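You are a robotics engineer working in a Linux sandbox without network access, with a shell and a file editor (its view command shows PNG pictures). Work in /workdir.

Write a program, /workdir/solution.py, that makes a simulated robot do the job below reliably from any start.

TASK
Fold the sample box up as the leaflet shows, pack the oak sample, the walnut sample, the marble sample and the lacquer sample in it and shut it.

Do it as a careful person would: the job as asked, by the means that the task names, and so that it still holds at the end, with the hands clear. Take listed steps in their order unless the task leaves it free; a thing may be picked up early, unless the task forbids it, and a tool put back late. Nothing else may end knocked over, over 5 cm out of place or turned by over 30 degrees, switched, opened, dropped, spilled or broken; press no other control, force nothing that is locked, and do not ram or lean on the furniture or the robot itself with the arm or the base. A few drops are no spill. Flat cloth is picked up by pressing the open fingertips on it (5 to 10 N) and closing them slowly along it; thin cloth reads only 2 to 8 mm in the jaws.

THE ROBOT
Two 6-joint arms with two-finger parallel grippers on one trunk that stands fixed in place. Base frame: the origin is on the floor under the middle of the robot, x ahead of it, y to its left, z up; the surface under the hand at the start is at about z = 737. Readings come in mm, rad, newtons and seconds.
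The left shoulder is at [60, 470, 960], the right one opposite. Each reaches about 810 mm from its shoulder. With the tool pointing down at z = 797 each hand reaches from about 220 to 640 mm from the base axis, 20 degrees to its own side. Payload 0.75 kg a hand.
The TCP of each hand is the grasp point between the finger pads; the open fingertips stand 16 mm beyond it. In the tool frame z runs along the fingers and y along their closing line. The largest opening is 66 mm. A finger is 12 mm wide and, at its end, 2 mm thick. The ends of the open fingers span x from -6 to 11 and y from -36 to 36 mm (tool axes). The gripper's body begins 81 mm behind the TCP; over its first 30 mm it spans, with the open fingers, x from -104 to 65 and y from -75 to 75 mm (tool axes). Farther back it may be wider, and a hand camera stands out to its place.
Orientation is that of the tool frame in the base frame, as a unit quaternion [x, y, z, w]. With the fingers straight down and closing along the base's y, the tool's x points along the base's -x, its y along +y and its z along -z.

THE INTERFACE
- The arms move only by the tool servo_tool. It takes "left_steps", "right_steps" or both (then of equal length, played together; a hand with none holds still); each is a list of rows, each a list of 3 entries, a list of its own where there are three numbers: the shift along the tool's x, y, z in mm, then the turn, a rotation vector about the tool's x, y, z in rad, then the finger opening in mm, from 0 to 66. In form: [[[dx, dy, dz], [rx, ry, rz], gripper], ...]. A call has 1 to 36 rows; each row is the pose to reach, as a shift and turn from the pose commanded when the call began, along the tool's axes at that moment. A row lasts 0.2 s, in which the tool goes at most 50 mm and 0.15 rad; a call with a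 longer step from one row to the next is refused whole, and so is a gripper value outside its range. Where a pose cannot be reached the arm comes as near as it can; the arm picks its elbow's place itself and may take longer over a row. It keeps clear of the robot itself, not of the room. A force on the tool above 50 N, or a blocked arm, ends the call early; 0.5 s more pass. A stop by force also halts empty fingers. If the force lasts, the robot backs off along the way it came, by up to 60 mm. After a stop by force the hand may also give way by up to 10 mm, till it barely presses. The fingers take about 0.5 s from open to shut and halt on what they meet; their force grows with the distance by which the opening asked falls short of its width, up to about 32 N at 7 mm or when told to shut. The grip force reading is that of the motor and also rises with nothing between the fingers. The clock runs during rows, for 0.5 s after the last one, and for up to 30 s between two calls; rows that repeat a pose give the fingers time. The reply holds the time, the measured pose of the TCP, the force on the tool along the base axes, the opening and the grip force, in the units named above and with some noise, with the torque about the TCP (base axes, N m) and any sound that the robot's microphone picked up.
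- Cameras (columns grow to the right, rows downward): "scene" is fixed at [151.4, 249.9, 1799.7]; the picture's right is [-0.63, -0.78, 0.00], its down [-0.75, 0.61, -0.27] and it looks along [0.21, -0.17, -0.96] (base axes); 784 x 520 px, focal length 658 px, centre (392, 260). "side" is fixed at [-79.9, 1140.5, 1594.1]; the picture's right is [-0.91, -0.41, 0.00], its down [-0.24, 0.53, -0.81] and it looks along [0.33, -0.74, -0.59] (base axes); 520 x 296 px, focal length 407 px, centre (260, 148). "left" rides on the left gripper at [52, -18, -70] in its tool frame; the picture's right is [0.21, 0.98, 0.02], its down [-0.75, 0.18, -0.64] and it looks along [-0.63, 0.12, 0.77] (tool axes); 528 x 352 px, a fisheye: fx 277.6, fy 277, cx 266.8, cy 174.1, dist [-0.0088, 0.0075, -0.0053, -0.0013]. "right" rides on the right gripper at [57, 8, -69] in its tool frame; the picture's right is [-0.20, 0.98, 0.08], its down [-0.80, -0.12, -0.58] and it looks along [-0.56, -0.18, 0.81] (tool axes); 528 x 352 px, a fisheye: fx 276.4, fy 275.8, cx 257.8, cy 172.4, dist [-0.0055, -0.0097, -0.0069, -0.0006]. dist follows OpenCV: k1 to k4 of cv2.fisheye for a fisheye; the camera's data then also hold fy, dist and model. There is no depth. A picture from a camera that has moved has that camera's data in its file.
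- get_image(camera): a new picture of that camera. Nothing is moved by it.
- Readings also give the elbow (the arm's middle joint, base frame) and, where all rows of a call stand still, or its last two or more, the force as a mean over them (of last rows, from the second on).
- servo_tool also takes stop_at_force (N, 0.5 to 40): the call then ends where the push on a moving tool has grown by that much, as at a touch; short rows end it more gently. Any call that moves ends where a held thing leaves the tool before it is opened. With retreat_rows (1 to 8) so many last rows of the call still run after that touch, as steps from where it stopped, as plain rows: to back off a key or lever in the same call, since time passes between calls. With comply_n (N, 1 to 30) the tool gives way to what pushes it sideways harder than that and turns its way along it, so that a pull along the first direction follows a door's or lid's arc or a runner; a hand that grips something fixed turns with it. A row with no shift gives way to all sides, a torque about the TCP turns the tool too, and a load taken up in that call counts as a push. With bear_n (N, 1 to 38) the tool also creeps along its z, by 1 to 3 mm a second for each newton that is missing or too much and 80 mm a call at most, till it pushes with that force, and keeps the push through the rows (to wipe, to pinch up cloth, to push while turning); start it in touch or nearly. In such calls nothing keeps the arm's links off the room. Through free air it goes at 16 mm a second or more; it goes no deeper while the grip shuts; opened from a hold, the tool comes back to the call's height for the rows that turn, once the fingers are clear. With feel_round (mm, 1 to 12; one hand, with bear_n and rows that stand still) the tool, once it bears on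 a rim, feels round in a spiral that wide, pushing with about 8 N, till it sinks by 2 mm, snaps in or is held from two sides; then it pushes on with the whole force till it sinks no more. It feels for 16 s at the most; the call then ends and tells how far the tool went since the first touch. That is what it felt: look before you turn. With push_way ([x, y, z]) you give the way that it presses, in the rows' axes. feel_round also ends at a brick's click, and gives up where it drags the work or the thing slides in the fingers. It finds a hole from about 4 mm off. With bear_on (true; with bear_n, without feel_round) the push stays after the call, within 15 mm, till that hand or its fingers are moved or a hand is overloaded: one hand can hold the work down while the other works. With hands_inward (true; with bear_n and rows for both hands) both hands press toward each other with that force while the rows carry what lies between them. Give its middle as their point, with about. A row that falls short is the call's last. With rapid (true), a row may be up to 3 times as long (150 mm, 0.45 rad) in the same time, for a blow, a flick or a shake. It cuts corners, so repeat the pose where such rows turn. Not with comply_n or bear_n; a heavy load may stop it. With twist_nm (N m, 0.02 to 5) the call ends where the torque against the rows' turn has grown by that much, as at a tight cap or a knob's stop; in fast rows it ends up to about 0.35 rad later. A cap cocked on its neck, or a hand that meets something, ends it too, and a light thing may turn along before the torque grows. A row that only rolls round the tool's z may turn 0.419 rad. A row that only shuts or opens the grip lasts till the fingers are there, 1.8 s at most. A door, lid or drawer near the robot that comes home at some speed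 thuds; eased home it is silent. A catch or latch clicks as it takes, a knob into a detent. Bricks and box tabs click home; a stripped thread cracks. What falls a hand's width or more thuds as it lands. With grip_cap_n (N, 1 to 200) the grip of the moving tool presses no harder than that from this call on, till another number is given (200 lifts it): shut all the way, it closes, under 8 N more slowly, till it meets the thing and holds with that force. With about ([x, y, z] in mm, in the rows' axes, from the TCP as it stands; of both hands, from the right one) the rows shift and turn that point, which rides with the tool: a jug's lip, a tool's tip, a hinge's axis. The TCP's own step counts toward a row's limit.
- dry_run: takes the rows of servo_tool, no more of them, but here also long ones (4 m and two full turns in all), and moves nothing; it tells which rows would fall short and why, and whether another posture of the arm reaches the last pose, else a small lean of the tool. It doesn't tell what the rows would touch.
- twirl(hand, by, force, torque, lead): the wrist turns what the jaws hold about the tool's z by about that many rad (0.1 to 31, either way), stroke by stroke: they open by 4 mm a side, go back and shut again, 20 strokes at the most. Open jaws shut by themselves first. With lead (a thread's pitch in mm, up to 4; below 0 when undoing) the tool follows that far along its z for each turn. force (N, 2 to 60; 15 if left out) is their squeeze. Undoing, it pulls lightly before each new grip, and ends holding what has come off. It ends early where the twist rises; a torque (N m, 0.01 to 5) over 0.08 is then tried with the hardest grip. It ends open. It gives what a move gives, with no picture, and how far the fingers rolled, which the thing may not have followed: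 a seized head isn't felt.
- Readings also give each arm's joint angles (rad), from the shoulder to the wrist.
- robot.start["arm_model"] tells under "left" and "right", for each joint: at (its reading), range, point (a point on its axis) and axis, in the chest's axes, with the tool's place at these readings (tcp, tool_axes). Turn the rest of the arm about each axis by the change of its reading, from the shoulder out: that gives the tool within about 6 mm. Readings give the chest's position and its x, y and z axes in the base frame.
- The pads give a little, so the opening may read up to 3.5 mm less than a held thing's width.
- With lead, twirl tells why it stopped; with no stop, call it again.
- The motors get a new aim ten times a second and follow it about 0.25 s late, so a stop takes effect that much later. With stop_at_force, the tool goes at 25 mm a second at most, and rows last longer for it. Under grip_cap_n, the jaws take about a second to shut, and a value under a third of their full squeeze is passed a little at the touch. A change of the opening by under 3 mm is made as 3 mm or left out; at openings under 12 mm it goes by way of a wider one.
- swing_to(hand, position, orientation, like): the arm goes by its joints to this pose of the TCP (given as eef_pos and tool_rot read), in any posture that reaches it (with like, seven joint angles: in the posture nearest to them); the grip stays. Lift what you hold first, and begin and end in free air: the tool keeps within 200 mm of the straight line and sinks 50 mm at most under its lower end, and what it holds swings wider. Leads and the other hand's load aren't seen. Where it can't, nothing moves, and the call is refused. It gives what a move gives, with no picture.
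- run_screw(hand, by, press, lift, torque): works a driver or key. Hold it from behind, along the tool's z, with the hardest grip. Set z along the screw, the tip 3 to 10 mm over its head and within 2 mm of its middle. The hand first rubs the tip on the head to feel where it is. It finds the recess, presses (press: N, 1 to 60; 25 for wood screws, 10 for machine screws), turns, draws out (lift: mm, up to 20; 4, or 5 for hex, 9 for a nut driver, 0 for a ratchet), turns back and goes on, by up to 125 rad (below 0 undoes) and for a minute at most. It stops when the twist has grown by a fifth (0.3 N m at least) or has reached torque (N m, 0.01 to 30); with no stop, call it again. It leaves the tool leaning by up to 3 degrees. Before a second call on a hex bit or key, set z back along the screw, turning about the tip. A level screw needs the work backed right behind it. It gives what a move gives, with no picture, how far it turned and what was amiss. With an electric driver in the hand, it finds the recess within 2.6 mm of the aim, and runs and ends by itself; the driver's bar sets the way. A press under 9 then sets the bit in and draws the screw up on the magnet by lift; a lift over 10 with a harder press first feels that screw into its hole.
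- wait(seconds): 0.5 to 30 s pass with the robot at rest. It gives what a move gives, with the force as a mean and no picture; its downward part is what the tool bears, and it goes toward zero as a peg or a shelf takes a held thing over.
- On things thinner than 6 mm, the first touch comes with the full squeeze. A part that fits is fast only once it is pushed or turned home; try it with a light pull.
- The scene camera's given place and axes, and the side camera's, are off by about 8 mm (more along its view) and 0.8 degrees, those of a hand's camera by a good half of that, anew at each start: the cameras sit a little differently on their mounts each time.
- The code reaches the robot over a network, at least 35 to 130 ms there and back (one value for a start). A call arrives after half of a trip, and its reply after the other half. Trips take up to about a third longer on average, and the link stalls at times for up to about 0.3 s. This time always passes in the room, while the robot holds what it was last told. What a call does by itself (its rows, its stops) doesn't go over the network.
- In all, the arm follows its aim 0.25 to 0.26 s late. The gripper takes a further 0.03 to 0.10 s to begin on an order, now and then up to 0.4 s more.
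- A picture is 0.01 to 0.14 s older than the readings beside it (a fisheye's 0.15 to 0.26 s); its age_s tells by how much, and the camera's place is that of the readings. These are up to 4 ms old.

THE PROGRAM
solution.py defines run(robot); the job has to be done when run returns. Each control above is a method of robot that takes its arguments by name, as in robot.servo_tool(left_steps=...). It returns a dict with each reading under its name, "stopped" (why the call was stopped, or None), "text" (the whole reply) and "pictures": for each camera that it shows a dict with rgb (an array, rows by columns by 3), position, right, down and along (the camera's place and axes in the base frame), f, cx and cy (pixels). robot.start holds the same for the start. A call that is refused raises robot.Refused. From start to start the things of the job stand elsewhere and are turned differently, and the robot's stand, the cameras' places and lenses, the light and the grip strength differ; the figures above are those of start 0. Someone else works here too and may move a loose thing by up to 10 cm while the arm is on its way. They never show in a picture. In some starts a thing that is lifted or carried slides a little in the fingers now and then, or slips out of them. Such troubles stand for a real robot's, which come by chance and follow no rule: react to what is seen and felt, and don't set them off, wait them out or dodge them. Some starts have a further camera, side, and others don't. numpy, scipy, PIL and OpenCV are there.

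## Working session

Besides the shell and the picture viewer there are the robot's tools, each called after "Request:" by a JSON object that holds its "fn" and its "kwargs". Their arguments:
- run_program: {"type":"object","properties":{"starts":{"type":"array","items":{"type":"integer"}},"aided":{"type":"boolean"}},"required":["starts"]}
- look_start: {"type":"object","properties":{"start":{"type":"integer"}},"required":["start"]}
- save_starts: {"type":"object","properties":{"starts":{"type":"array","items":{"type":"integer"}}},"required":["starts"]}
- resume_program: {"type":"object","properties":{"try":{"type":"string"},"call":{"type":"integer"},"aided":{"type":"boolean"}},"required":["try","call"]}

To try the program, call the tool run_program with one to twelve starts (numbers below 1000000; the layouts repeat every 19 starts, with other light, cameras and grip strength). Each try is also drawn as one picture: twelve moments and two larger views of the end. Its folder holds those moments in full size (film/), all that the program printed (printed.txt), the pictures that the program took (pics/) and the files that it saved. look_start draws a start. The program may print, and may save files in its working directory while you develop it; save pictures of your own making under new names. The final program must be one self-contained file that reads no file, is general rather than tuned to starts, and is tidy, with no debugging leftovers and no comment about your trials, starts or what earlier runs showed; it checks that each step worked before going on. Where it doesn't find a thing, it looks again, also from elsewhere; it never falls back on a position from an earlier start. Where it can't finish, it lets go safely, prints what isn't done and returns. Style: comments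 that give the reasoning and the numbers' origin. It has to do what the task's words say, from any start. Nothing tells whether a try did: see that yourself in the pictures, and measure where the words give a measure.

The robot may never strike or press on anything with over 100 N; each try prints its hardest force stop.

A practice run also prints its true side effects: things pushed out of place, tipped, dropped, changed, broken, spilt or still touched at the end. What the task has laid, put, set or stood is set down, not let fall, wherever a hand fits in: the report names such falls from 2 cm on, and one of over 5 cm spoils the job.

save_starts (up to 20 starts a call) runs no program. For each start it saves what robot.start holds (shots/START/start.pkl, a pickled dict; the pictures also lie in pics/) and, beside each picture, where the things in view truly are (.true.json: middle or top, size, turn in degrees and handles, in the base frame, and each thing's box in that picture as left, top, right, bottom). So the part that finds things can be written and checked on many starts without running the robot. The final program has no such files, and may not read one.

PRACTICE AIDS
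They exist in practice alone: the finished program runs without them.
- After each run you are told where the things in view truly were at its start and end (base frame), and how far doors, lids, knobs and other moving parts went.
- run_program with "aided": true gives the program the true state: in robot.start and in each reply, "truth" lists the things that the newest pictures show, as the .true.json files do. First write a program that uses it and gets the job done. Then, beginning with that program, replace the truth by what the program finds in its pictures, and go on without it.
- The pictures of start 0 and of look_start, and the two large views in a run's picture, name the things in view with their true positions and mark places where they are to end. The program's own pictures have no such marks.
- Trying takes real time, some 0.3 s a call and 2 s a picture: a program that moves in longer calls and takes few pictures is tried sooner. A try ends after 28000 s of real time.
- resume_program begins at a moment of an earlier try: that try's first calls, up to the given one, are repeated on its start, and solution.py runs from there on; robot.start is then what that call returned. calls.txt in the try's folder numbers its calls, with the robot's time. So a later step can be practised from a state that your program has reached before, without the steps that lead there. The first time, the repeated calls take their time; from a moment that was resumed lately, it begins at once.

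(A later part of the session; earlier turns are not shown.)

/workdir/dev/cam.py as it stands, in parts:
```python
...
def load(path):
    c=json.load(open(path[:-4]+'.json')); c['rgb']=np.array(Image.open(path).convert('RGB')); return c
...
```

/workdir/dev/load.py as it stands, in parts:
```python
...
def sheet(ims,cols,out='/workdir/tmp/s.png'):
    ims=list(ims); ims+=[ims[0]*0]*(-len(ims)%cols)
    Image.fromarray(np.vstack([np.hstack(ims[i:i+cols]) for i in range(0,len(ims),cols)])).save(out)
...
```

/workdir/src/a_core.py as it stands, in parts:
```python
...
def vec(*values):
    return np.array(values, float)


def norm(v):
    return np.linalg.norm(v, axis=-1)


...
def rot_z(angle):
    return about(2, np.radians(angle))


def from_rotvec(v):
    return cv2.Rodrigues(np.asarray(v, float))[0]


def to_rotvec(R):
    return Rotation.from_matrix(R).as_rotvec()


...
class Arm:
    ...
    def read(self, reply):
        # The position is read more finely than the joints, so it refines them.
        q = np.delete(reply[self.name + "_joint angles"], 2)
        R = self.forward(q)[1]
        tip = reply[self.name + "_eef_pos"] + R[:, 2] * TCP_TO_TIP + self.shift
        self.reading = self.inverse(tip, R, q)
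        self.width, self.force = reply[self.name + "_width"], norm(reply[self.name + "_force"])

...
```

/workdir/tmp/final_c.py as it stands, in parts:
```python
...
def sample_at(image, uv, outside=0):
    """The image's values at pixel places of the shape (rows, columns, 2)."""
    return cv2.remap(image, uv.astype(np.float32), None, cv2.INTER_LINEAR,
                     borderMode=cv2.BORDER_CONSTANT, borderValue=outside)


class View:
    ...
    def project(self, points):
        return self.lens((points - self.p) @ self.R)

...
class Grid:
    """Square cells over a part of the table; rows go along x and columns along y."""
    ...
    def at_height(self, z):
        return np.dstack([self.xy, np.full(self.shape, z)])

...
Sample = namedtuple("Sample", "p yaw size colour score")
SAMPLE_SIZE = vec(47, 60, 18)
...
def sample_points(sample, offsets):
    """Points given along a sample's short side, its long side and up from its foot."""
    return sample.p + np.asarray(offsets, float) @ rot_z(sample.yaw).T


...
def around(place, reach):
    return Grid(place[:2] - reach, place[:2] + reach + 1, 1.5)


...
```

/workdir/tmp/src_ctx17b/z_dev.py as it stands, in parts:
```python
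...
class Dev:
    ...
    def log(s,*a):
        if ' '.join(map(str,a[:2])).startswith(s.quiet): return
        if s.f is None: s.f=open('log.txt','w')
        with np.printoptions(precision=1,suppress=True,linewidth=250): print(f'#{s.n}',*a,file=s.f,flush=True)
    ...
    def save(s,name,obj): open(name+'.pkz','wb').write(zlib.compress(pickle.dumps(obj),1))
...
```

View /workdir/tmp/m137.png

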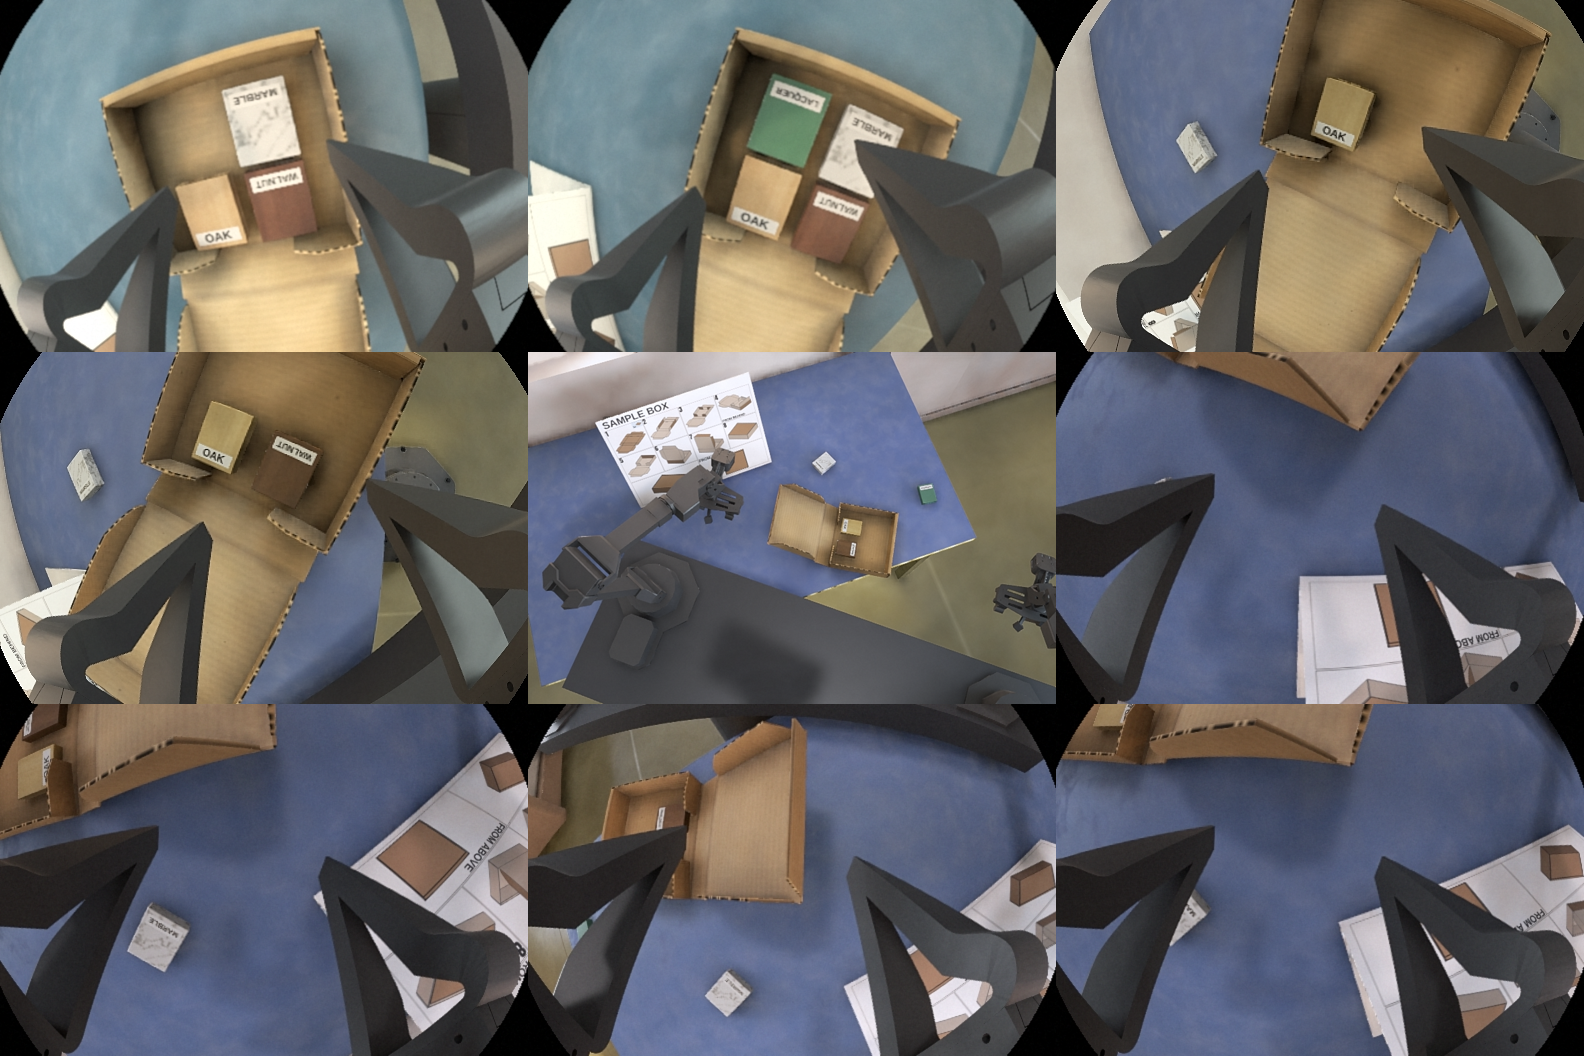

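```bash
cd /workdir && sed -n 1,175p src/b_vision.py; cat dev/load.py; cat runs/137_start3007/pics/821_right.json
```

```text
# ---------------------------------------------------------------- pictures

def sample_at(image, uv, outside=0):
    """The image's values at pixel places of the shape (rows, columns, 2)."""
    return cv2.remap(image, uv.astype(np.float32), None, cv2.INTER_LINEAR,
                     borderMode=cv2.BORDER_CONSTANT, borderValue=outside)


class View:
    """A picture, the place of its camera, and which pixels the robot itself hides."""

    def __init__(self, picture, rig, arm=None):
        self.arm = arm
        self.rgb = np.asarray(picture["rgb"])
        self.focal = vec(picture["f"], picture.get("fy", picture["f"]))
        self.centre = vec(picture["cx"], picture["cy"]) - 0.5  # to pixel middles
        self.fisheye = list(picture["dist"]) if picture.get("model") == "fisheye" else None
        self.p = vec(*picture["position"])
        self.R = from_rotvec(to_rotvec(vec(picture["right"], picture["down"], picture["along"]).T))
        self.robot_balls = np.vstack([other.balls(other.q, other.width)
                                      for other in rig.arms if other is not arm])
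        if arm:
            self.reading, self.width = arm.reading, arm.width
            tip, R = arm.forward(arm.reading)
            self.on_tool = R.T @ (self.p - tip + arm.shift), R.T @ self.R
        self.locate()
        self.develop()

    def locate(self):
        """Place a hand's camera by the arm's calibration."""
        if self.arm:
            tip, R = self.arm.forward(self.reading + self.arm.offset)
            self.p = tip + R @ (self.on_tool[0] + self.arm.mount[:3])
            self.R = R @ from_rotvec(self.arm.mount[3:]) @ self.on_tool[1]

    def develop(self):
        """Colour ratios, which shadows hardly change, and the mask of hidden pixels."""
        smooth = cv2.GaussianBlur(self.rgb.astype(np.float32), (0, 0), 0.7)
        logs = np.log(smooth + 6)
        self.light = logs.mean(axis=2)
        self.tint = logs[..., ::2] - logs[..., 1:2]  # red and blue against green
        self.red_less_blue = smooth[..., 0] - smooth[..., 2]
        rows, columns = self.light.shape
        pixels = np.dstack(np.meshgrid(np.arange(0.5, columns, 2), np.arange(0.5, rows, 2)))
        rays = self.rays(pixels)
        to_balls = self.robot_balls[:, :3] - self.p
        tangent = np.sqrt(np.maximum(norm(to_balls) ** 2 - (self.robot_balls[:, 3] + 6) ** 2, 0))
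        hidden = (rays @ to_balls.T > tangent).any(axis=2)
        for z in (PLATFORM_LOW, PLATFORM_HIGH):
            x = self.p[0] + rays[..., 0] * (z - self.p[2]) / np.minimum(rays[..., 2], -1e-3)
            hidden |= (x < PLATFORM_X + 6) & (self.p[2] > z)
        if self.fisheye:
            hidden |= norm((pixels - self.centre) / self.focal) > 1.05  # the lens's dark rim
        self.hidden = cv2.resize(hidden.astype(np.float32), (columns, rows))
        self.over_table = np.ones_like(self.hidden)  # till the table has been found
        if self.arm:
            self.hide_fingers()

    def hide_fingers(self):
        tip, R = self.arm.forward(self.reading + self.arm.offset)
        for k in (1, -1):
            rings = []
            for height in np.r_[-4, 0:100:6]:
                across = np.interp(height, [0, 55, 70, 95], [6, 22, 31, 25]) + 4
                thick = np.interp(height, [0, 45, 70], [2, 20, 25]) + 4
                ring = vec(*[(x, k * (self.width / 2 + y), -height)
                             for x in (-across, 0, across) for y in (-3, thick / 2, thick)])
                rings.append(self.project(tip + ring @ R.T))
            for pair in zip(rings, rings[1:]):
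                cv2.fillConvexPoly(self.hidden, cv2.convexHull(np.vstack(pair).astype(np.int32)), 1)

    def stretch(self, angle):
        """The fisheye's distortion factor at an angle off its axis."""
        return np.polyval([*self.fisheye[::-1], 1], np.minimum(angle, 1.3) ** 2)

    def lens(self, points):
        if self.fisheye:
            off_axis = np.hypot(points[..., 0], points[..., 1]) + 1e-9
            angle = np.arctan2(off_axis, points[..., 2])
            scale = angle * self.stretch(angle) / off_axis
        else:
            scale = 1 / np.maximum(points[..., 2], 1)
        return self.centre + self.focal * points[..., :2] * scale[..., None]

    def project(self, points):
        return self.lens((points - self.p) @ self.R)

    def rays(self, uv):
        flat = (uv - self.centre) / self.focal
        size = norm(flat)[..., None] + 1e-9
        angle = size / self.stretch(size / self.stretch(size)) if self.fisheye else np.arctan(size)
        return np.concatenate([flat / size * np.sin(angle), np.cos(angle)], -1) @ self.R.T

    def seen_at(self, image, points):
        uv = self.project(points)
        return sample_at(image, uv)[sample_at(self.hidden, uv, 1) == 0]

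    def learn_colours(self, on_table, on_card=None):
        """Take the table's tint from the bluest of some places, the card's from others.

        `warmth` is then 0 on the table, 1 on card and about 0.4 on grey things.
        """
        red_less_blue = np.float32([1, -1])
        tints, lights = (self.seen_at(image, on_table) for image in (self.tint, self.light))
        if len(tints) < 100:
            self.hidden[:], tints, lights = 1, self.tint[0], self.light[0]
        blue = tints @ red_less_blue < np.percentile(tints @ red_less_blue, 6) + 0.15
        tint = np.median(tints[blue], axis=0)
        self.colour = np.dstack([self.tint, self.light - np.percentile(lights[blue], 85)])
        # Things differ from the table in tint or, like white marble, are far lighter.
        unlike = np.maximum(norm(self.tint - tint) / max(0.55 * norm(tint), 0.09),
                            self.colour[..., 2] / 0.25)
        self.thing = np.float32(np.interp(unlike, [0.75, 1.25], [-1, 1]))
        warmth = (self.tint - tint) @ red_less_blue
        card = [] if on_card is None else self.seen_at(warmth, on_card)
        self.warmth = warmth / (max(float(np.percentile(card, 60)), 0.4) if len(card) > 20 else 0.65)
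        # Overexposed card is white, while the table still keeps a little of its blue.
        glare = np.float32(np.interp(self.rgb.max(axis=2), [235, 250], [0, 1]))
        self.dazzled = self.seen_at(glare, on_table).sum() > 0.4 * len(tints)
        if len(card) > 20 and self.seen_at(glare, on_card).mean() > 0.1:
            self.warmth += glare * (np.clip(1 + self.red_less_blue / 22, 0, 1) - self.warmth)
        self.card = np.float32(np.interp(self.warmth, [0.15, 0.35, 0.55, 0.8], [-1, 0, 0, 1])
                               * (self.hidden == 0))


# ---------------------------------------------------------------- the blank

# The blank as measured in calibrated pictures of it. Each panel has the panel it
# hangs on, the bearing in which it leaves its crease, the crease's distance from the
# origin along that bearing, and its outline in the flat blank.
Panel = namedtuple("Panel", "parent outward crease outline")
CARD = 3.0  # thickness; the creases lie halfway through it


def mirrored(half):
    return half + [(-x, y) for x, y in half[::-1]]


def cut_panels():
    panels = {
        "floor": Panel(None, 0, 0, mirrored([(91.5, -86.5), (91.5, 86.5)])),
        "front wall": Panel("floor", -90, 86.5, mirrored([(91.5, -134.6), (91.5, -86.5)])),
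        "wall top": Panel("front wall", -90, 134.6, mirrored([(88.5, -141.5), (88.5, -134.6)])),
        "inner wall": Panel("wall top", -90, 141.5, mirrored(
            [(32, -188), (35, -191), (65, -191), (68, -188), (86, -188), (88.5, -141.5)])),
        "back wall": Panel("floor", 90, 86.5, mirrored([(91.5, 86.5), (91.5, 134.5)])),
        "lid": Panel("back wall", 90, 134.5, mirrored([(88.5, 134.5), (88.5, 297)])),
        "flap": Panel("lid", 90, 297, mirrored([(82.3, 297), (70.5, 336.5)])),
    }
    pairs = {
        "side": Panel("floor", 0, 91.5, [(91.5, -83), (139.5, -83), (139.5, 83), (91.5, 83)]),
        "front ear": Panel("side", -90, 83, [(93.5, -143.7), (127, -143.7), (137.5, -123),
                                             (137.5, -83), (93.5, -83)]),
        "back ear": Panel("side", 90, 83, [(93.5, 83), (137.5, 83), (137.5, 120),
                                           (127, 137.7), (93.5, 137.7)]),
        "wing": Panel("lid", 0, 87, [(87, 140), (97, 143), (106, 151), (115, 162),
                                     (127, 182), (127, 275), (87, 290)]),
    }
    for name, (parent, outward, crease, outline) in pairs.items():
        for which in ("right ", "left "):
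            panels[which + name] = Panel(which + parent if parent in pairs else parent,
                                         outward, crease, outline)
            outward, outline = wrap(180 - outward), [(-x, y) for x, y in outline[::-1]]
    return panels


def rim_points():
    """Points about 5 mm apart round every panel, their outward normals, their panels."""
    points, normals, owners = [], [], []
    for index, panel in enumerate(PANELS.values()):
        corners = np.array([(x, y, CARD / 2) for x, y in panel.outline])
        for a, b in zip(corners, np.roll(corners, -1, axis=0)):
            for point in np.linspace(a, b, int(norm(b - a) / 5) + 1, endpoint=False):
import glob,json,pickle,sys,time
for _f in sorted(glob.glob('/workdir/src/*.py')): exec(compile(open(_f).read(),_f,'exec'))
from PIL import Image
np.set_printoptions(precision=2,suppress=True,linewidth=220)
DEV.f=sys.stdout
class Fake:
    Refused=KeyError
    def __init__(s,n):
        s.start=pickle.load(open(f'/workdir/shots/{n}/start.pkl','rb')); s.T={}
        for f in glob.glob(f'/workdir/shots/{n}/pics/*.true.json'):
            for t in json.load(open(f))['things']: s.T[t['name']]=t
def sheet(ims,cols,out='/workdir/tmp/s.png'):
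    ims=list(ims); ims+=[ims[0]*0]*(-len(ims)%cols)
    Image.fromarray(np.vstack([np.hstack(ims[i:i+cols]) for i in range(0,len(ims),cols)])).save(out)
def replay(d):
    rec,T=pickle.load(open(d+'/rec.pkl','rb'))
    class R: start=rec[0]
    rig=Rig(R); V0=[View(p,rig,getattr(rig,k,None)) for k,p in rec[0]['pictures'].items()]; M={v.arm.name:v.on_tool for v in V0 if v.arm}; V=[]
    def home(a): a.reading=a.posture(Pose(vec(290,330*a.side,960),hand_axes(90),66))
    for r in rec[1:]:
        (k,p),=r['pictures'].items(); [home(a) for a in rig.arms]; a=getattr(rig,k,None)
        if a:
            Rt=from_rotvec(to_rotvec(vec(p['right'],p['down'],p['along']).T))@M[k][1].T; a.reading=a.posture(Pose(p['position']-Rt@M[k][0],Rt,66))
        V.append(View(p,rig,a))
    for v in V0: v.learn_colours(WORK_AREA.at_height(737))
    b=Blank([0,0,737],0); search_blank(V0,b)
    for v in V0+V: v.learn_colours(WORK_AREA.at_height(737),b.to_base(np.mgrid[-80:80:10,-170:300:10,3:4].T[0]))
    return rig,V0,V,T,b
def overlay(v,b,e=None):
    im=v.rgb.copy(); im[v.hidden>0]=im[v.hidden>0]//2+[60,0,0]
    for u in v.project(b.rim()[0]): cv2.circle(im,tuple(np.round(np.clip(u,-999,999)).astype(int).tolist()),0,(255,0,255),-1)
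    for u in (e or find_edges(v,b,4)).uv: cv2.circle(im,tuple(np.round(u).astype(int).tolist()),1,(0,255,0),-1)
    return im
def load_look(f):
    st,vs,T,fresh=pickle.loads(zlib.decompress(open(f,'rb').read())); C={}; b=thaw(st,C); views=thaw(vs,C)
    rim,outward,_=b.blank.rim()
    for v in views: v.develop(); v.learn_colours(b.table.bare(b.blank),(rim-10*outward)[None])
    t=T.get('sample box')
    true=t and Blank([*t['centre'][:2],b.blank.place[2]],t['yaw'],{n:T[n]['now'] for n in PANELS if 'now' in T.get(n,{})})
    return b,views,true,fresh
{"position": [340.0, 1.5, 981.0], "right": [-0.7637, -0.5985, -0.242], "down": [-0.6456, 0.7109, 0.2789], "along": [0.0051, 0.3693, -0.9293], "f": 252.8, "cx": 270.1, "cy": 182.0, "fy": 252.3, "dist": [0.0073, 0.0258, -0.0082, -0.0003], "model": "fisheye", "age_s": 0.197}
```

```bash
cd /workdir && sed -n 1,150p src/d_bench.py
```

```text
# ---------------------------------------------------------------- looking and reaching

FLIPS = (1, -1)
CAMERA_ON_HAND = vec(52, 0, -84)  # from the fingertips, near enough for aiming it


def view_pose(arm, eye, target, roll):
    """Pose of a hand whose camera is at `eye` and sees `target` beyond the fingertips."""
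    line = eye - target
    R = (tipped(bearing(line), np.degrees(np.arccos(line[2] / norm(line))))
         @ hand_axes(bearing(arm.shoulder - target) - 90 + roll) @ rot_y(20))
    return Pose(eye - R @ CAMERA_ON_HAND, R, OPEN)


class Bench:
    """What is known of the things on the table, and the moves that all steps share."""

    def __init__(self, robot):
        self.rig = Rig(robot)
        self.blank = Blank((0, 0, TABLE_Z), 0)
        self.table = None
        self.samples, self.packed, self.put_aside = {}, {}, set()
        self.sightings, self.touches = [], []  # of the blank, for the calibration
        self.scene_camera = None  # its corrected place and axes
        self.unsure = {}  # creases worked on since the last look, with their largest angles
        self.last_unsure, self.last_look = {}, (self.rig.left, 0)
        self.holder = None  # the arm that holds the box down
        self.setbacks = 0  # in the present step

    def things(self):
        return np.vstack([self.blank.balls(), sample_balls(self.samples.values())])

    def picture(self, arm=None):
        camera = arm.name if arm else "scene"
        view = View(self.rig.call("get_image", camera=camera)["pictures"][camera], self.rig, arm)
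        if not arm and self.scene_camera:
            view.p, view.R = self.scene_camera
            view.develop()
        rim, outward, _ = self.blank.rim()
        view.learn_colours(self.table.bare(self.blank) if self.table else WORK_AREA.at_height(TABLE_Z),
                           (rim - 10 * outward)[None])
        return view

    def view_from(self, arm, eye, target, roll=0):
        """A picture from as near to `eye` as the arm gets."""
        def make(nearer, higher, turn):
            place = eye + level(bearing(arm.shoulder - eye)) * (too_far + nearer) + UP * higher
            return [view_pose(arm, place, target, roll + turn)]

        too_far = max(norm((eye - arm.shoulder)[:2]) - 620, 0)
        way = self.rig.best(self.rig.ways(
            arm, make, product((0, 30, 60, 100, 150, 210), (0, 60, 120), (0, 40, -40, 80, -80)),
            lambda nearer, higher, turn: 0.1 * (nearer + higher) + 0.05 * abs(turn), self.things()), "look")
        self.rig.travel(arm, way.poses[0], way.q, self.things())
        return self.picture(arm)

    def survey(self, stations):
        """Picture and touch the blank with both hands, and calibrate the arms on it."""
        rig, blank, views = self.rig, self.blank.folded({}), []
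        for arm in rig.arms:
            self.rest(rig.other(arm))
            for y, height, roll in stations:
                views.append(self.view_from(arm, blank.to_base((0, y, height)), blank.to_base((0, y, 0)), roll))
        if not self.table:
            search_blank(views, blank, range(-180, 180, 4))
        sightings = self.sightings + [(view, blank) for view in views]
        matched, due = calibrate(rig, sightings, self.touches, (40, 30, 20, 10, 5, 3))
        DEV.log("survey", matched, due, DEV.off(blank))  # DEV
        if matched < max(500, 0.7 * due):
            raise Setback("the blank was not recognised")
        self.sightings = sightings
        self.blank.place, self.blank.yaw, rig.table_z = blank.place.copy(), blank.yaw, blank.place[2]
        for arm in rig.arms[::-1]:
            self.touch_card(arm)
        self.rest(arm)
        calibrate(rig, sightings, self.touches, (5, 3, 3))
        DEV.log("survey", DEV.off(blank), [round(a.forward(r + a.offset)[0][2] - 6 * abs(a.forward(r + a.offset)[1][2, 0]) - blank.place[2] - CARD, 1) for a, r in self.touches])  # DEV
        DEV.save("sightings", (freeze(self), freeze([v for v, _ in self.sightings]), [(id(k), freeze(k)) for _, k in self.sightings], DEV.truth))  # DEV
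        self.blank.place, self.blank.yaw, rig.table_z = blank.place.copy(), blank.yaw, blank.place[2]
        for arm in rig.arms:
            q = arm.posture(Pose(vec(400, 0, 780), hand_axes(0), OPEN))  # where the hands meet
            arm.drift = (arm.balls(q - arm.offset, OPEN) - arm.balls(q, OPEN))[:, :3].mean(axis=0) - arm.shift
        for view in views:
            view.develop()
        return views

    def touch_card(self, arm):
        """Pictures leave the fingertips' height some 4 mm in doubt; a touch settles that."""
        def make(y, lean, flip):
            point = vec(0, y, CARD)
            closing = bearing(self.blank.to_box(arm.shoulder) - point) - 90
            return [self.blank.touch(point + UP * z, closing, lean, 0, flip, 0) for z in (15, -2)]

        ways = self.rig.ways(arm, make, product((-140, -110, -40, 40, 110, 200), (0, 15, 30), FLIPS),
                             lambda y, lean, flip: 0.5 * lean + 0.02 * abs(y), self.things())
        if ways:
            way = self.alone("touch the card", ways)
            self.reach(way, UP * 60)
            arm.push = -10 * UP
            self.rig.move(arm, way.poses[1:], step=4, dwell=1)
            self.touches.append((arm, arm.reading))
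            DEV.state(self, "touch", arm)  # DEV
            self.leave(arm, UP * 80)

    def expect(self, angles):
        """Note where creases should come to rest; the next look measures them."""
        for panel, angle in angles.items():
            self.unsure[panel] = max(angle + 25, self.blank.angle[panel] + 10, self.unsure.get(panel, 0))
        self.blank.angle.update(angles)

    def look(self, arm, y, z=20, spread=80, height=240, overview=False):
        """Measure the box from two places over a point on its middle line."""
        self.last_look = arm, y, z, spread, height
        eyes = [self.blank.to_base((x, y + aside * arm.side, z + height))
                for x, aside in ((-spread, -30), (spread, 70))]
        eyes.sort(key=lambda eye: norm(eye - arm.goal.p))
        views = [self.view_from(arm, eye, self.blank.to_base((0, y, z))) for eye in eyes]
        if overview:
            views += [self.view_from(arm, self.blank.to_base((x, 70, 300)), self.blank.to_base((0, 120, 0)))
                      for x in (70, -70)]
        DEV.before(self, views)  # DEV
        found = self.blank.folded({})
        share = track(views, found, self.unsure, self.table)
        guesses = []
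        if share < 0.88:  # it may have been shifted
            guesses = [self.blank.slid(level(angle) * 28, 0, UP) for angle in range(0, 360, 60)]
        if share < 0.65:
            guesses.append(self.blank.folded({}))
            search_blank(views + [self.picture()], guesses[-1], self.blank.yaw + np.arange(-60, 61, 4))
        to_beat = max(share + 0.07, 0.68)
        for guess in guesses:
            matched = track(views, guess, self.unsure, self.table)
            if matched > to_beat:
                found, share, to_beat = guess, matched, matched
        DEV.after(found, share)  # DEV
        if share < 0.5:
            raise Setback("the box was not recognised")
        self.blank.place, self.blank.yaw, self.blank.angle = found.place, found.yaw, found.angle
        self.last_unsure, self.unsure = self.unsure or self.last_unsure, {}

    def look_again(self):
        """Repeat the last look with more views, as it may have mistaken a fold for a shift."""
        self.unsure = self.unsure or self.last_unsure
        self.look(*self.last_look, overview=True)

    def rest(self, arm):
        """Take a hand out of the other's way and out of the scene camera's sight."""
        if arm is self.holder:
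```

```bash
cd /workdir && cat > dev/oncard.py <<'EOF'
exec(open('/workdir/dev/load.py').read())
class V(View):
    def __init__(s,f):
        p=json.load(open(f[:-4]+'.json')); s.rgb=np.asarray(Image.open(f).convert('RGB'))
        s.focal=vec(p['f'],p['fy']); s.centre=vec(p['cx'],p['cy'])-0.5; s.fisheye=p['dist']; s.p=vec(*p['position'])
        s.R=from_rotvec(to_rotvec(vec(p["right"],p["down"],p["along"]).T))
        logs=np.log(cv2.GaussianBlur(s.rgb.astype(np.float32),(0,0),0.7)+6)
        s.colour=np.dstack([logs[...,::2]-logs[...,1:2],logs.mean(axis=2)]); s.hidden=np.zeros(s.rgb.shape[:2],np.float32)
def on_card(view,grid,z,w=(1.5,1.5,1),k=0.02,least=0.3):
    uv = view.project(grid.at_height(z + SAMPLE_SIZE[2]))
    dx, dy = np.gradient(sample_at(view.colour, uv) * w, grid.cell, axis=(0, 1))
    edges = ((dx + 1j * dy) ** 2).sum(axis=2) / ((dx ** 2 + dy ** 2).sum(axis=2) + k ** 2)
    def match(yaw, outside):
        along = (edges * np.exp(-2j * np.radians(yaw))).real
        sides = np.maximum(1.5 - abs(outside), 0) * (outside[..., ::-1] < 0)
        return np.min([cv2.filter2D(along * sign, -1, sides[..., k] / sides[..., k].sum()) for k, sign in enumerate((1, -1))], axis=0)
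    offsets = Grid((-48, -48), (49, 49), grid.cell).xy
    shapes = list(product((0.94, 1, 1.06, 1.12), range(0, 180, 4)))
    scores = [match(yaw, abs(offsets @ rot_z(yaw)[:2, :2]) - SAMPLE_SIZE[:2] * scale / 2) for scale, yaw in shapes]
    score, shape, found = np.max(scores, axis=0), np.argmax(scores, axis=0), []
    while score.max() > least:
        cell = np.unravel_index(score.argmax(), score.shape); scale, yaw = shapes[shape[cell]]
        found.append(Sample(vec(*grid.xy[cell], z), yaw, SAMPLE_SIZE * scale, None, score.max()))
        score[norm(grid.xy - found[-1].p[:2]) < 44] = 0
    return found,edges,sample_at(view.rgb,uv)
if __name__=='__main__':
    v=V('runs/137_start3007/pics/821_right.png'); g=around(vec(375,75,0),100)
    for k in (0.02,0.014,0.01):
        found,e,rgb=on_card(v,g,749,k=k)
        print(k,[(s.p[:2].round().tolist(),s.yaw,round(s.size[0],1),round(s.score,2)) for s in found])
    found,e,rgb=on_card(v,g,749)
    hsv=np.uint8(np.dstack([np.angle(e)%(2*np.pi)/2/np.pi*180,255+0*e.real,abs(e)*255]))
    ims=[cv2.resize(i,None,fx=5,fy=5,interpolation=cv2.INTER_NEAREST) for i in (np.uint8(np.clip(rgb*1.6,0,255)),cv2.cvtColor(hsv,cv2.COLOR_HSV2RGB))]
    for s in found[:2]:
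        c=g.uv(sample_points(s,vec((-.5,-.5,0),(.5,-.5,0),(.5,.5,0),(-.5,.5,0))*s.size))*5+2
        for i in ims: cv2.polylines(i,[np.int32(c)],True,(255,255,255),1)
    sheet(ims,2)
EOF
python3 dev/oncard.py; grep -h "sample " runs/13[3-6]_*/log.txt | head -20; sed -n 1,95p src/z_dev.py | grep -n "def sample" -A8
```

```text
0.02 [([432.0, 44.0], 12, np.float64(44.2), np.float64(0.85)), ([366.0, 32.0], 16, np.float64(44.2), np.float64(0.57)), ([276.0, 40.0], 0, np.float64(47.0), np.float64(0.41)), ([284.0, -14.0], 88, np.float64(47.0), np.float64(0.38)), ([436.0, 174.0], 8, np.float64(52.6), np.float64(0.36)), ([323.0, 80.0], 100, np.float64(44.2), np.float64(0.35)), ([444.0, 122.0], 104, np.float64(52.6), np.float64(0.34)), ([472.0, 66.0], 20, np.float64(44.2), np.float64(0.31))]
0.014 [([432.0, 44.0], 12, np.float64(44.2), np.float64(0.86)), ([366.0, 32.0], 16, np.float64(44.2), np.float64(0.6)), ([276.0, 40.0], 0, np.float64(47.0), np.float64(0.42)), ([284.0, -14.0], 88, np.float64(47.0), np.float64(0.4)), ([436.0, 174.0], 8, np.float64(52.6), np.float64(0.39)), ([444.0, 124.0], 104, np.float64(52.6), np.float64(0.38)), ([317.0, 86.0], 28, np.float64(44.2), np.float64(0.38))]
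0.01 [([432.0, 44.0], 12, np.float64(44.2), np.float64(0.86)), ([366.0, 32.0], 16, np.float64(44.2), np.float64(0.61)), ([275.0, 40.0], 0, np.float64(47.0), np.float64(0.43)), ([440.0, 174.0], 8, np.float64(49.8), np.float64(0.42)), ([284.0, -14.0], 88, np.float64(47.0), np.float64(0.42)), ([440.0, 122.0], 96, np.float64(44.2), np.float64(0.4)), ([317.0, 86.0], 28, np.float64(44.2), np.float64(0.4)), ([432.0, -12.0], 96, np.float64(49.8), np.float64(0.32)), ([344.0, 152.0], 16, np.float64(52.6), np.float64(0.32)), ([368.0, -20.0], 88, np.float64(52.6), np.float64(0.3))]
#717 ===== 14 pack the oak sample t=0
#717 ===== 14 pack the oak sample t=0
#722   sample oak [681.  -34.5] moved 0 0.95 err [-1.   0.5] 2
#722 plan carry the oak sample right (50, 10, -1, 0) 0 0
#725   sample oak [681. -36.] moved 2 0.93 err [-1. -1.] -2
#731 SETBACK the oak sample was not gripped
#746   sample oak [690. -24.] moved 15 0.95 err [-1.  1.] -1
#748   sample oak [690. -24.] moved 0 0.96 err [-1.  1.] -1
#750   sample oak [690. -24.] moved 0 0.96 err [-1.  1.] -1
#752   sample oak [690. -24.] moved 0 0.96 err [-1.  1.] -1
#754   sample oak [690. -24.] moved 0 0.96 err [-1.  1.] -1
#766   sample oak [690. -24.] moved 0 0.95 err [-1.  1.] -1
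#768   sample oak [690. -24.] moved 0 0.96 err [-1.  1.] -1
#770   sample oak [690. -24.] moved 0 0.95 err [-1.  1.] -1
#772   sample oak [690. -24.] moved 0 0.96 err [-1.  1.] -1
#774   sample oak [690. -24.] moved 0 0.96 err [-1.  1.] -1
#786   sample oak [690. -24.] moved 0 0.95 err [-1.  1.] -1
#788   sample walnut [ 561. -228.] moved 0 0.96 err [-1.  1.] 1
#791   sample marble [607.5 180. ] moved 2 0.96 err [-1.5  1. ] -1
#794   sample lacquer [ 613.5 -148.5] moved 2 0.98 err [-0.5  0.5] 0
81:    def sample(s,name,x,old):
82-        t=s.truth.get(name+' sample'); s.log('  sample',name,x.p[:2],'moved',round(norm(x.p-old)),round(float(x.score),2),*(['err',x.p[:2]-t['centre'][:2],round(wrap(2*(x.yaw-t['yaw']))/2)] if t else []))
83-    def before(s,b,views):
84-        s.fresh={k:t for k,t in s.truth.items() if t['n']>s.n-2*len(views)}
85-        s.save(f'look_{s.n:04d}',(freeze(b),freeze(views),s.truth,list(s.fresh)))
86-        if s.cheat:
87-            for n in PANELS:
88-                if 'now' in s.fresh.get(n,{}): b.blank.angle[n]=float(s.fresh[n]['now'])*(abs(s.fresh[n]['now'])>1)
89-            if 0<b.blank.angle['wall top']+b.blank.angle['inner wall']<50: b.blank.angle['inner wall']+=b.blank.angle['wall top']; b.blank.angle['wall top']=0
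```

View /workdir/tmp/s.png

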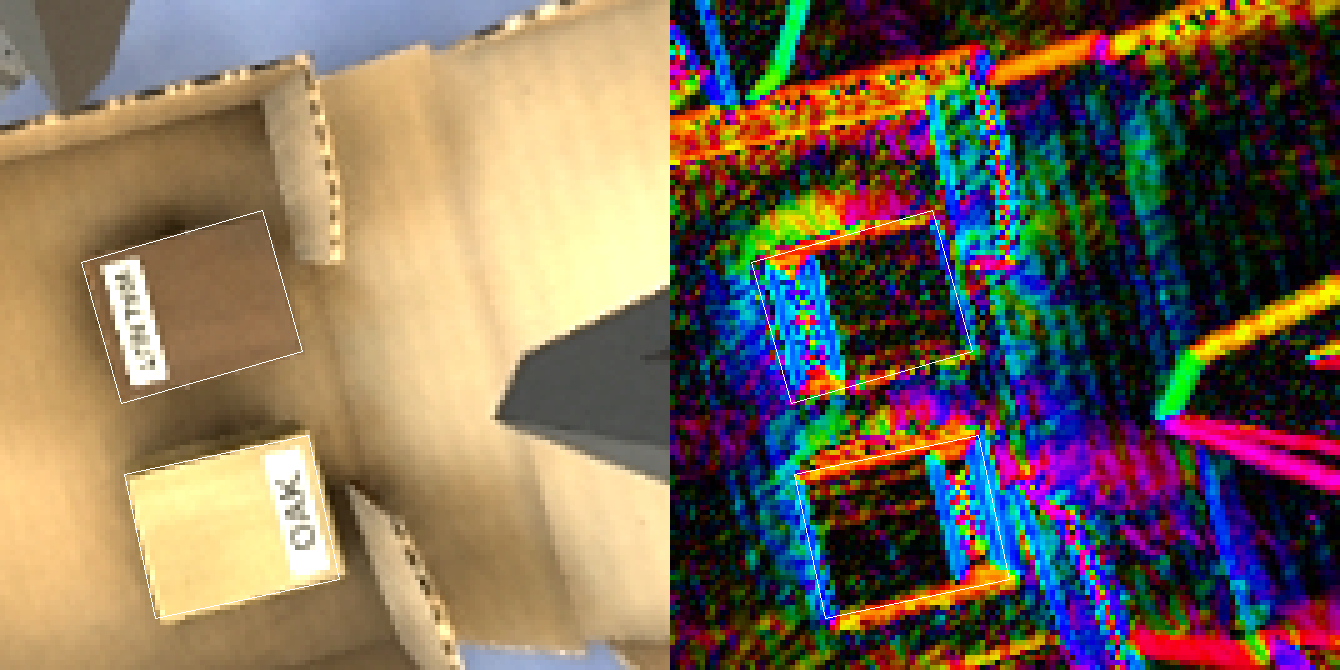

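```bash
cd /workdir && nproc && cat > dev/oncard2.py <<'EOF'
import os
os.environ['OMP_NUM_THREADS']='1'; os.environ['OPENBLAS_NUM_THREADS']='1'
src=open('/workdir/dev/oncard.py').read().split("if __name__")[0]; exec(src)
cv2.setNumThreads(1)
def variant(view,grid,z,sig,w):
    uv = view.project(grid.at_height(z + SAMPLE_SIZE[2]))
    c=sample_at(view.colour, uv)
    if sig: c[...,:2]=cv2.GaussianBlur(c[...,:2],(0,0),sig)
    dx, dy = np.gradient(c*[w,w,1], grid.cell, axis=(0, 1))
    edges = ((dx + 1j * dy) ** 2).sum(axis=2) / ((dx ** 2 + dy ** 2).sum(axis=2) + 0.02 ** 2)
    def match(yaw, outside):
        along = (edges * np.exp(-2j * np.radians(yaw))).real
        sides = np.maximum(1.5 - abs(outside), 0) * (outside[..., ::-1] < 0)
        return np.min([cv2.filter2D(along * sign, -1, sides[..., k] / sides[..., k].sum()) for k, sign in enumerate((1, -1))], axis=0)
    offsets = Grid((-48, -48), (49, 49), grid.cell).xy
    shapes = list(product((0.94, 1, 1.06, 1.12), range(0, 180, 4)))
    score = np.max([match(yaw, abs(offsets @ rot_z(yaw)[:2, :2]) - SAMPLE_SIZE[:2] * scale / 2) for scale, yaw in shapes],axis=0); found=[]
    for _ in range(6):
        cell = np.unravel_index(score.argmax(), score.shape); found.append(round(float(score.max()),2))
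        score[norm(grid.xy - grid.xy[cell]) < 44] = 0
    return found
def job(d):
    fs=sorted(glob.glob(d+'/pics/*t.png'),key=lambda f:int(os.path.basename(f).split('_')[0]))
    # last picture straight over the box before the lid is looked at
    best=None
    for f in fs[::-1][:14]:
        v=V(f); g=around(vec(398,-25,0),110)
        a=variant(v,g,740,0,1.5)
        if a[2]>0.6: return os.path.basename(d),os.path.basename(f),a,[variant(v,g,740,*p) for p in ((0.8,3),(1,4),(1.3,5))]
    return (d,)
from multiprocessing import Pool
ds=sorted(glob.glob('runs/137_*')+glob.glob('runs/130_*')+glob.glob('runs/136_*'))
v=V('runs/137_start3007/pics/821_right.png'); print([variant(v,around(vec(375,75,0),100),749,*p)[:4] for p in ((0,1.5),(0.8,3),(1,4),(1.3,5))])
with Pool() as P:
    for r in P.imap(job,ds): print(*r[:2],*([x[2:5] for x in [r[2]]+r[3]] if len(r)>1 else []),flush=True)
EOF
timeout 550 python3 dev/oncard2.py
```

```text
2
[[0.85, 0.57, 0.41, 0.38], [0.85, 0.64, 0.47, 0.45], [0.85, 0.66, 0.49, 0.45], [0.85, 0.68, 0.52, 0.47]]
runs/130_start2000
130_start2001 791_right.png [0.83, 0.63, 0.34] [0.84, 0.76, 0.35] [0.84, 0.8, 0.36] [0.83, 0.81, 0.37]
130_start2002 777_left.png [0.7, 0.68, 0.42] [0.72, 0.68, 0.45] [0.73, 0.67, 0.45] [0.74, 0.64, 0.43]
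130_start2003 821_left.png [0.78, 0.63, 0.4] [0.77, 0.69, 0.41] [0.76, 0.71, 0.41] [0.76, 0.7, 0.42]
130_start2004 872_left.png [0.76, 0.69, 0.42] [0.73, 0.72, 0.44] [0.73, 0.71, 0.46] [0.73, 0.71, 0.45]
130_start2005 1171_left.png [0.77, 0.58, 0.38] [0.78, 0.57, 0.38] [0.77, 0.57, 0.38] [0.76, 0.58, 0.39]
130_start2006 927_right.png [0.72, 0.62, 0.34] [0.78, 0.6, 0.35] [0.78, 0.59, 0.38] [0.79, 0.59, 0.4]
runs/130_start2007
130_start2008 954_right.png [0.76, 0.57, 0.35] [0.81, 0.55, 0.36] [0.83, 0.54, 0.36] [0.83, 0.53, 0.35]
130_start2009 911_left.png [0.79, 0.71, 0.36] [0.78, 0.72, 0.39] [0.78, 0.72, 0.39] [0.77, 0.72, 0.38]
136_start2010 807_right.png [0.8, 0.56, 0.52] [0.83, 0.55, 0.52] [0.84, 0.56, 0.52] [0.84, 0.55, 0.52]
136_start2011 881_left.png [0.78, 0.71, 0.63] [0.78, 0.75, 0.68] [0.78, 0.76, 0.7] [0.77, 0.76, 0.71]
136_start2012 760_left.png [0.77, 0.71, 0.45] [0.76, 0.76, 0.45] [0.77, 0.75, 0.44] [0.76, 0.75, 0.44]
136_start2013 760_right.png [0.73, 0.5, 0.36] [0.8, 0.46, 0.39] [0.81, 0.44, 0.39] [0.8, 0.44, 0.42]
136_start2014 834_left.png [0.78, 0.47, 0.44] [0.75, 0.48, 0.44] [0.73, 0.46, 0.45] [0.71, 0.46, 0.46]
136_start2015 755_left.png [0.61, 0.57, 0.43] [0.66, 0.63, 0.61] [0.68, 0.65, 0.64] [0.69, 0.67, 0.64]
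136_start2016 756_right.png [0.87, 0.57, 0.35] [0.86, 0.59, 0.39] [0.86, 0.6, 0.4] [0.85, 0.6, 0.39]
136_start2019 914_right.png [0.79, 0.68, 0.37] [0.83, 0.67, 0.41] [0.85, 0.68, 0.44] [0.85, 0.66, 0.48]
136_start2024 868_right.png [0.83, 0.48, 0.33] [0.83, 0.48, 0.37] [0.82, 0.47, 0.39] [0.82, 0.46, 0.41]
136_start2026 1018_left.png [0.61, 0.35, 0.31] [0.62, 0.37, 0.33] [0.62, 0.38, 0.34] [0.61, 0.57, 0.38]
137_start3000 842_left.png [0.83, 0.77, 0.4] [0.82, 0.79, 0.4] [0.81, 0.8, 0.41] [0.81, 0.8, 0.42]
137_start3001 727_left.png [0.77, 0.74, 0.46] [0.79, 0.75, 0.52] [0.79, 0.75, 0.52] [0.79, 0.77, 0.53]
137_start3002 892_right.png [0.85, 0.71, 0.38] [0.85, 0.79, 0.41] [0.85, 0.81, 0.42] [0.85, 0.83, 0.43]
137_start3003 705_right.png [0.81, 0.52, 0.4] [0.85, 0.49, 0.4] [0.86, 0.5, 0.42] [0.86, 0.48, 0.45]
137_start3004 808_left.png [0.7, 0.68, 0.45] [0.68, 0.66, 0.47] [0.68, 0.66, 0.49] [0.66, 0.66, 0.48]
137_start3005 825_left.png [0.8, 0.63, 0.46] [0.79, 0.67, 0.48] [0.76, 0.68, 0.46] [0.74, 0.69, 0.45]
137_start3006 772_left.png [0.74, 0.58, 0.49] [0.77, 0.57, 0.52] [0.78, 0.57, 0.52] [0.77, 0.57, 0.51]
runs/137_start3007
137_start3008 802_right.png [0.84, 0.56, 0.4] [0.85, 0.52, 0.44] [0.85, 0.5, 0.42] [0.85, 0.48, 0.42]
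137_start3009 779_left.png [0.72, 0.66, 0.55] [0.75, 0.67, 0.61] [0.75, 0.69, 0.63] [0.75, 0.71, 0.63]
```

```bash
cd /workdir && python3 -c "
import json,numpy as np
from PIL import Image,ImageDraw
d='runs/137_start3007/pics/'
s=json.load(open(d+'823_scene.json')); im=Image.open(d+'823_scene.png').convert('RGB'); D=ImageDraw.Draw(im)
for n in ('825','829'):
    p=np.array(json.load(open(d+n+'_left.json'))['position']); print(p); p[2]=755
    v=p-s['position']; u=s['cx']+s['f']*(v@s['right'])/(v@s['along']); w=s['cy']+s['f']*(v@s['down'])/(v@s['along'])
    D.ellipse([u-5,w-5,u+5,w+5],outline='red')
im.save('tmp/s.png')
"
```

```text
[487.2 250.9 977.7]
[482.1 247.3 975.1]
```

View /workdir/tmp/s.png

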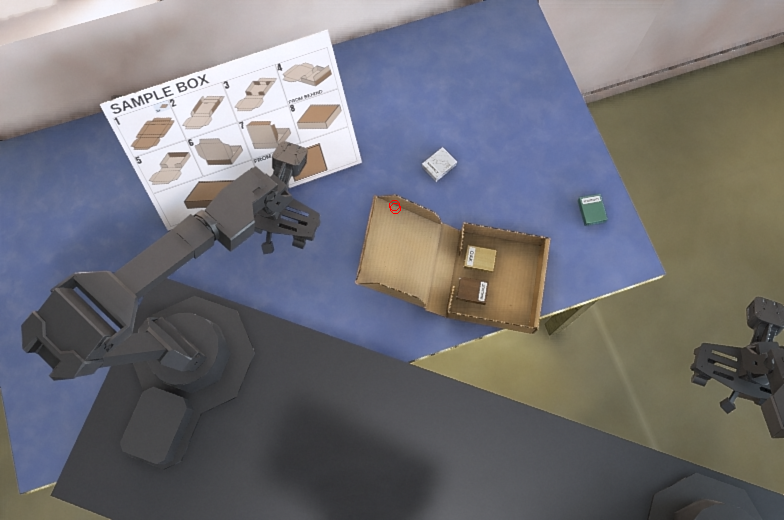

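```bash
cd /workdir && cp -r src tmp/src_ctx18a && grep -n "search_sample\|sight_sample" src/*.py && sed -n 1,40p src/a_core.py && cat dev/ed.py
```

```text
src/f_pack.py:40:            search_sample(bench, name)
src/f_pack.py:56:def search_sample(bench, name):
src/f_pack.py:92:def sight_sample(bench, name):
src/f_pack.py:97:        search_sample(bench, name)
src/f_pack.py:265:            sight_sample(bench, name)
src/f_pack.py:404:        sight_sample(bench, name)
src/f_pack.py:470:        sight_sample(bench, name)
src/g_run.py:41:                    sight_sample(bench, name)
"""Fold the sample box, pack the four samples in it and shut it.

The blank lies loose and its creases spring back, so it is first slid to where both
arms reach it: one hand holds it down while the other bends a panel past its place.
The hand cameras are calibrated on the flat blank, and after every step a hinged
model of the blank is fitted to their pictures to see what the step achieved.

Lengths are in mm, forces in N, joint angles in rad and all other angles in degrees.
The box frame has its origin on the table under the middle of the box's floor, with
y toward the lid and z up.
"""
import re
from collections import namedtuple
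from functools import lru_cache
from itertools import product

import cv2
import numpy as np
from scipy import ndimage
from scipy.optimize import linear_sum_assignment
from scipy.spatial.distance import cdist
from scipy.spatial.transform import Rotation


class Setback(Exception):
    """A step did not go as planned; it may be tried again after a new look."""


class OutOfReach(Setback):
    """No hand can do a step with the things where they are."""


class GiveUp(Exception):
    """The job cannot be finished."""


# ---------------------------------------------------------------- geometry

UP = np.array([0.0, 0.0, 1.0])

def sub(f,*pairs):
    import glob
    p=glob.glob(f'/workdir/src/{f}_*.py')[0] if len(f)==1 else f; s=open(p).read()
    for a,b in zip(pairs[::2],pairs[1::2]):
        if isinstance(a,tuple):
            i=s.index(a[0]); j=s.index(a[1],i+1) if a[1] else len(s); s=s[:i]+b+s[j:]
        else:
            assert s.count(a)==1,(s.count(a),a); s=s.replace(a,b)
    open(p,'w').write(s)
```

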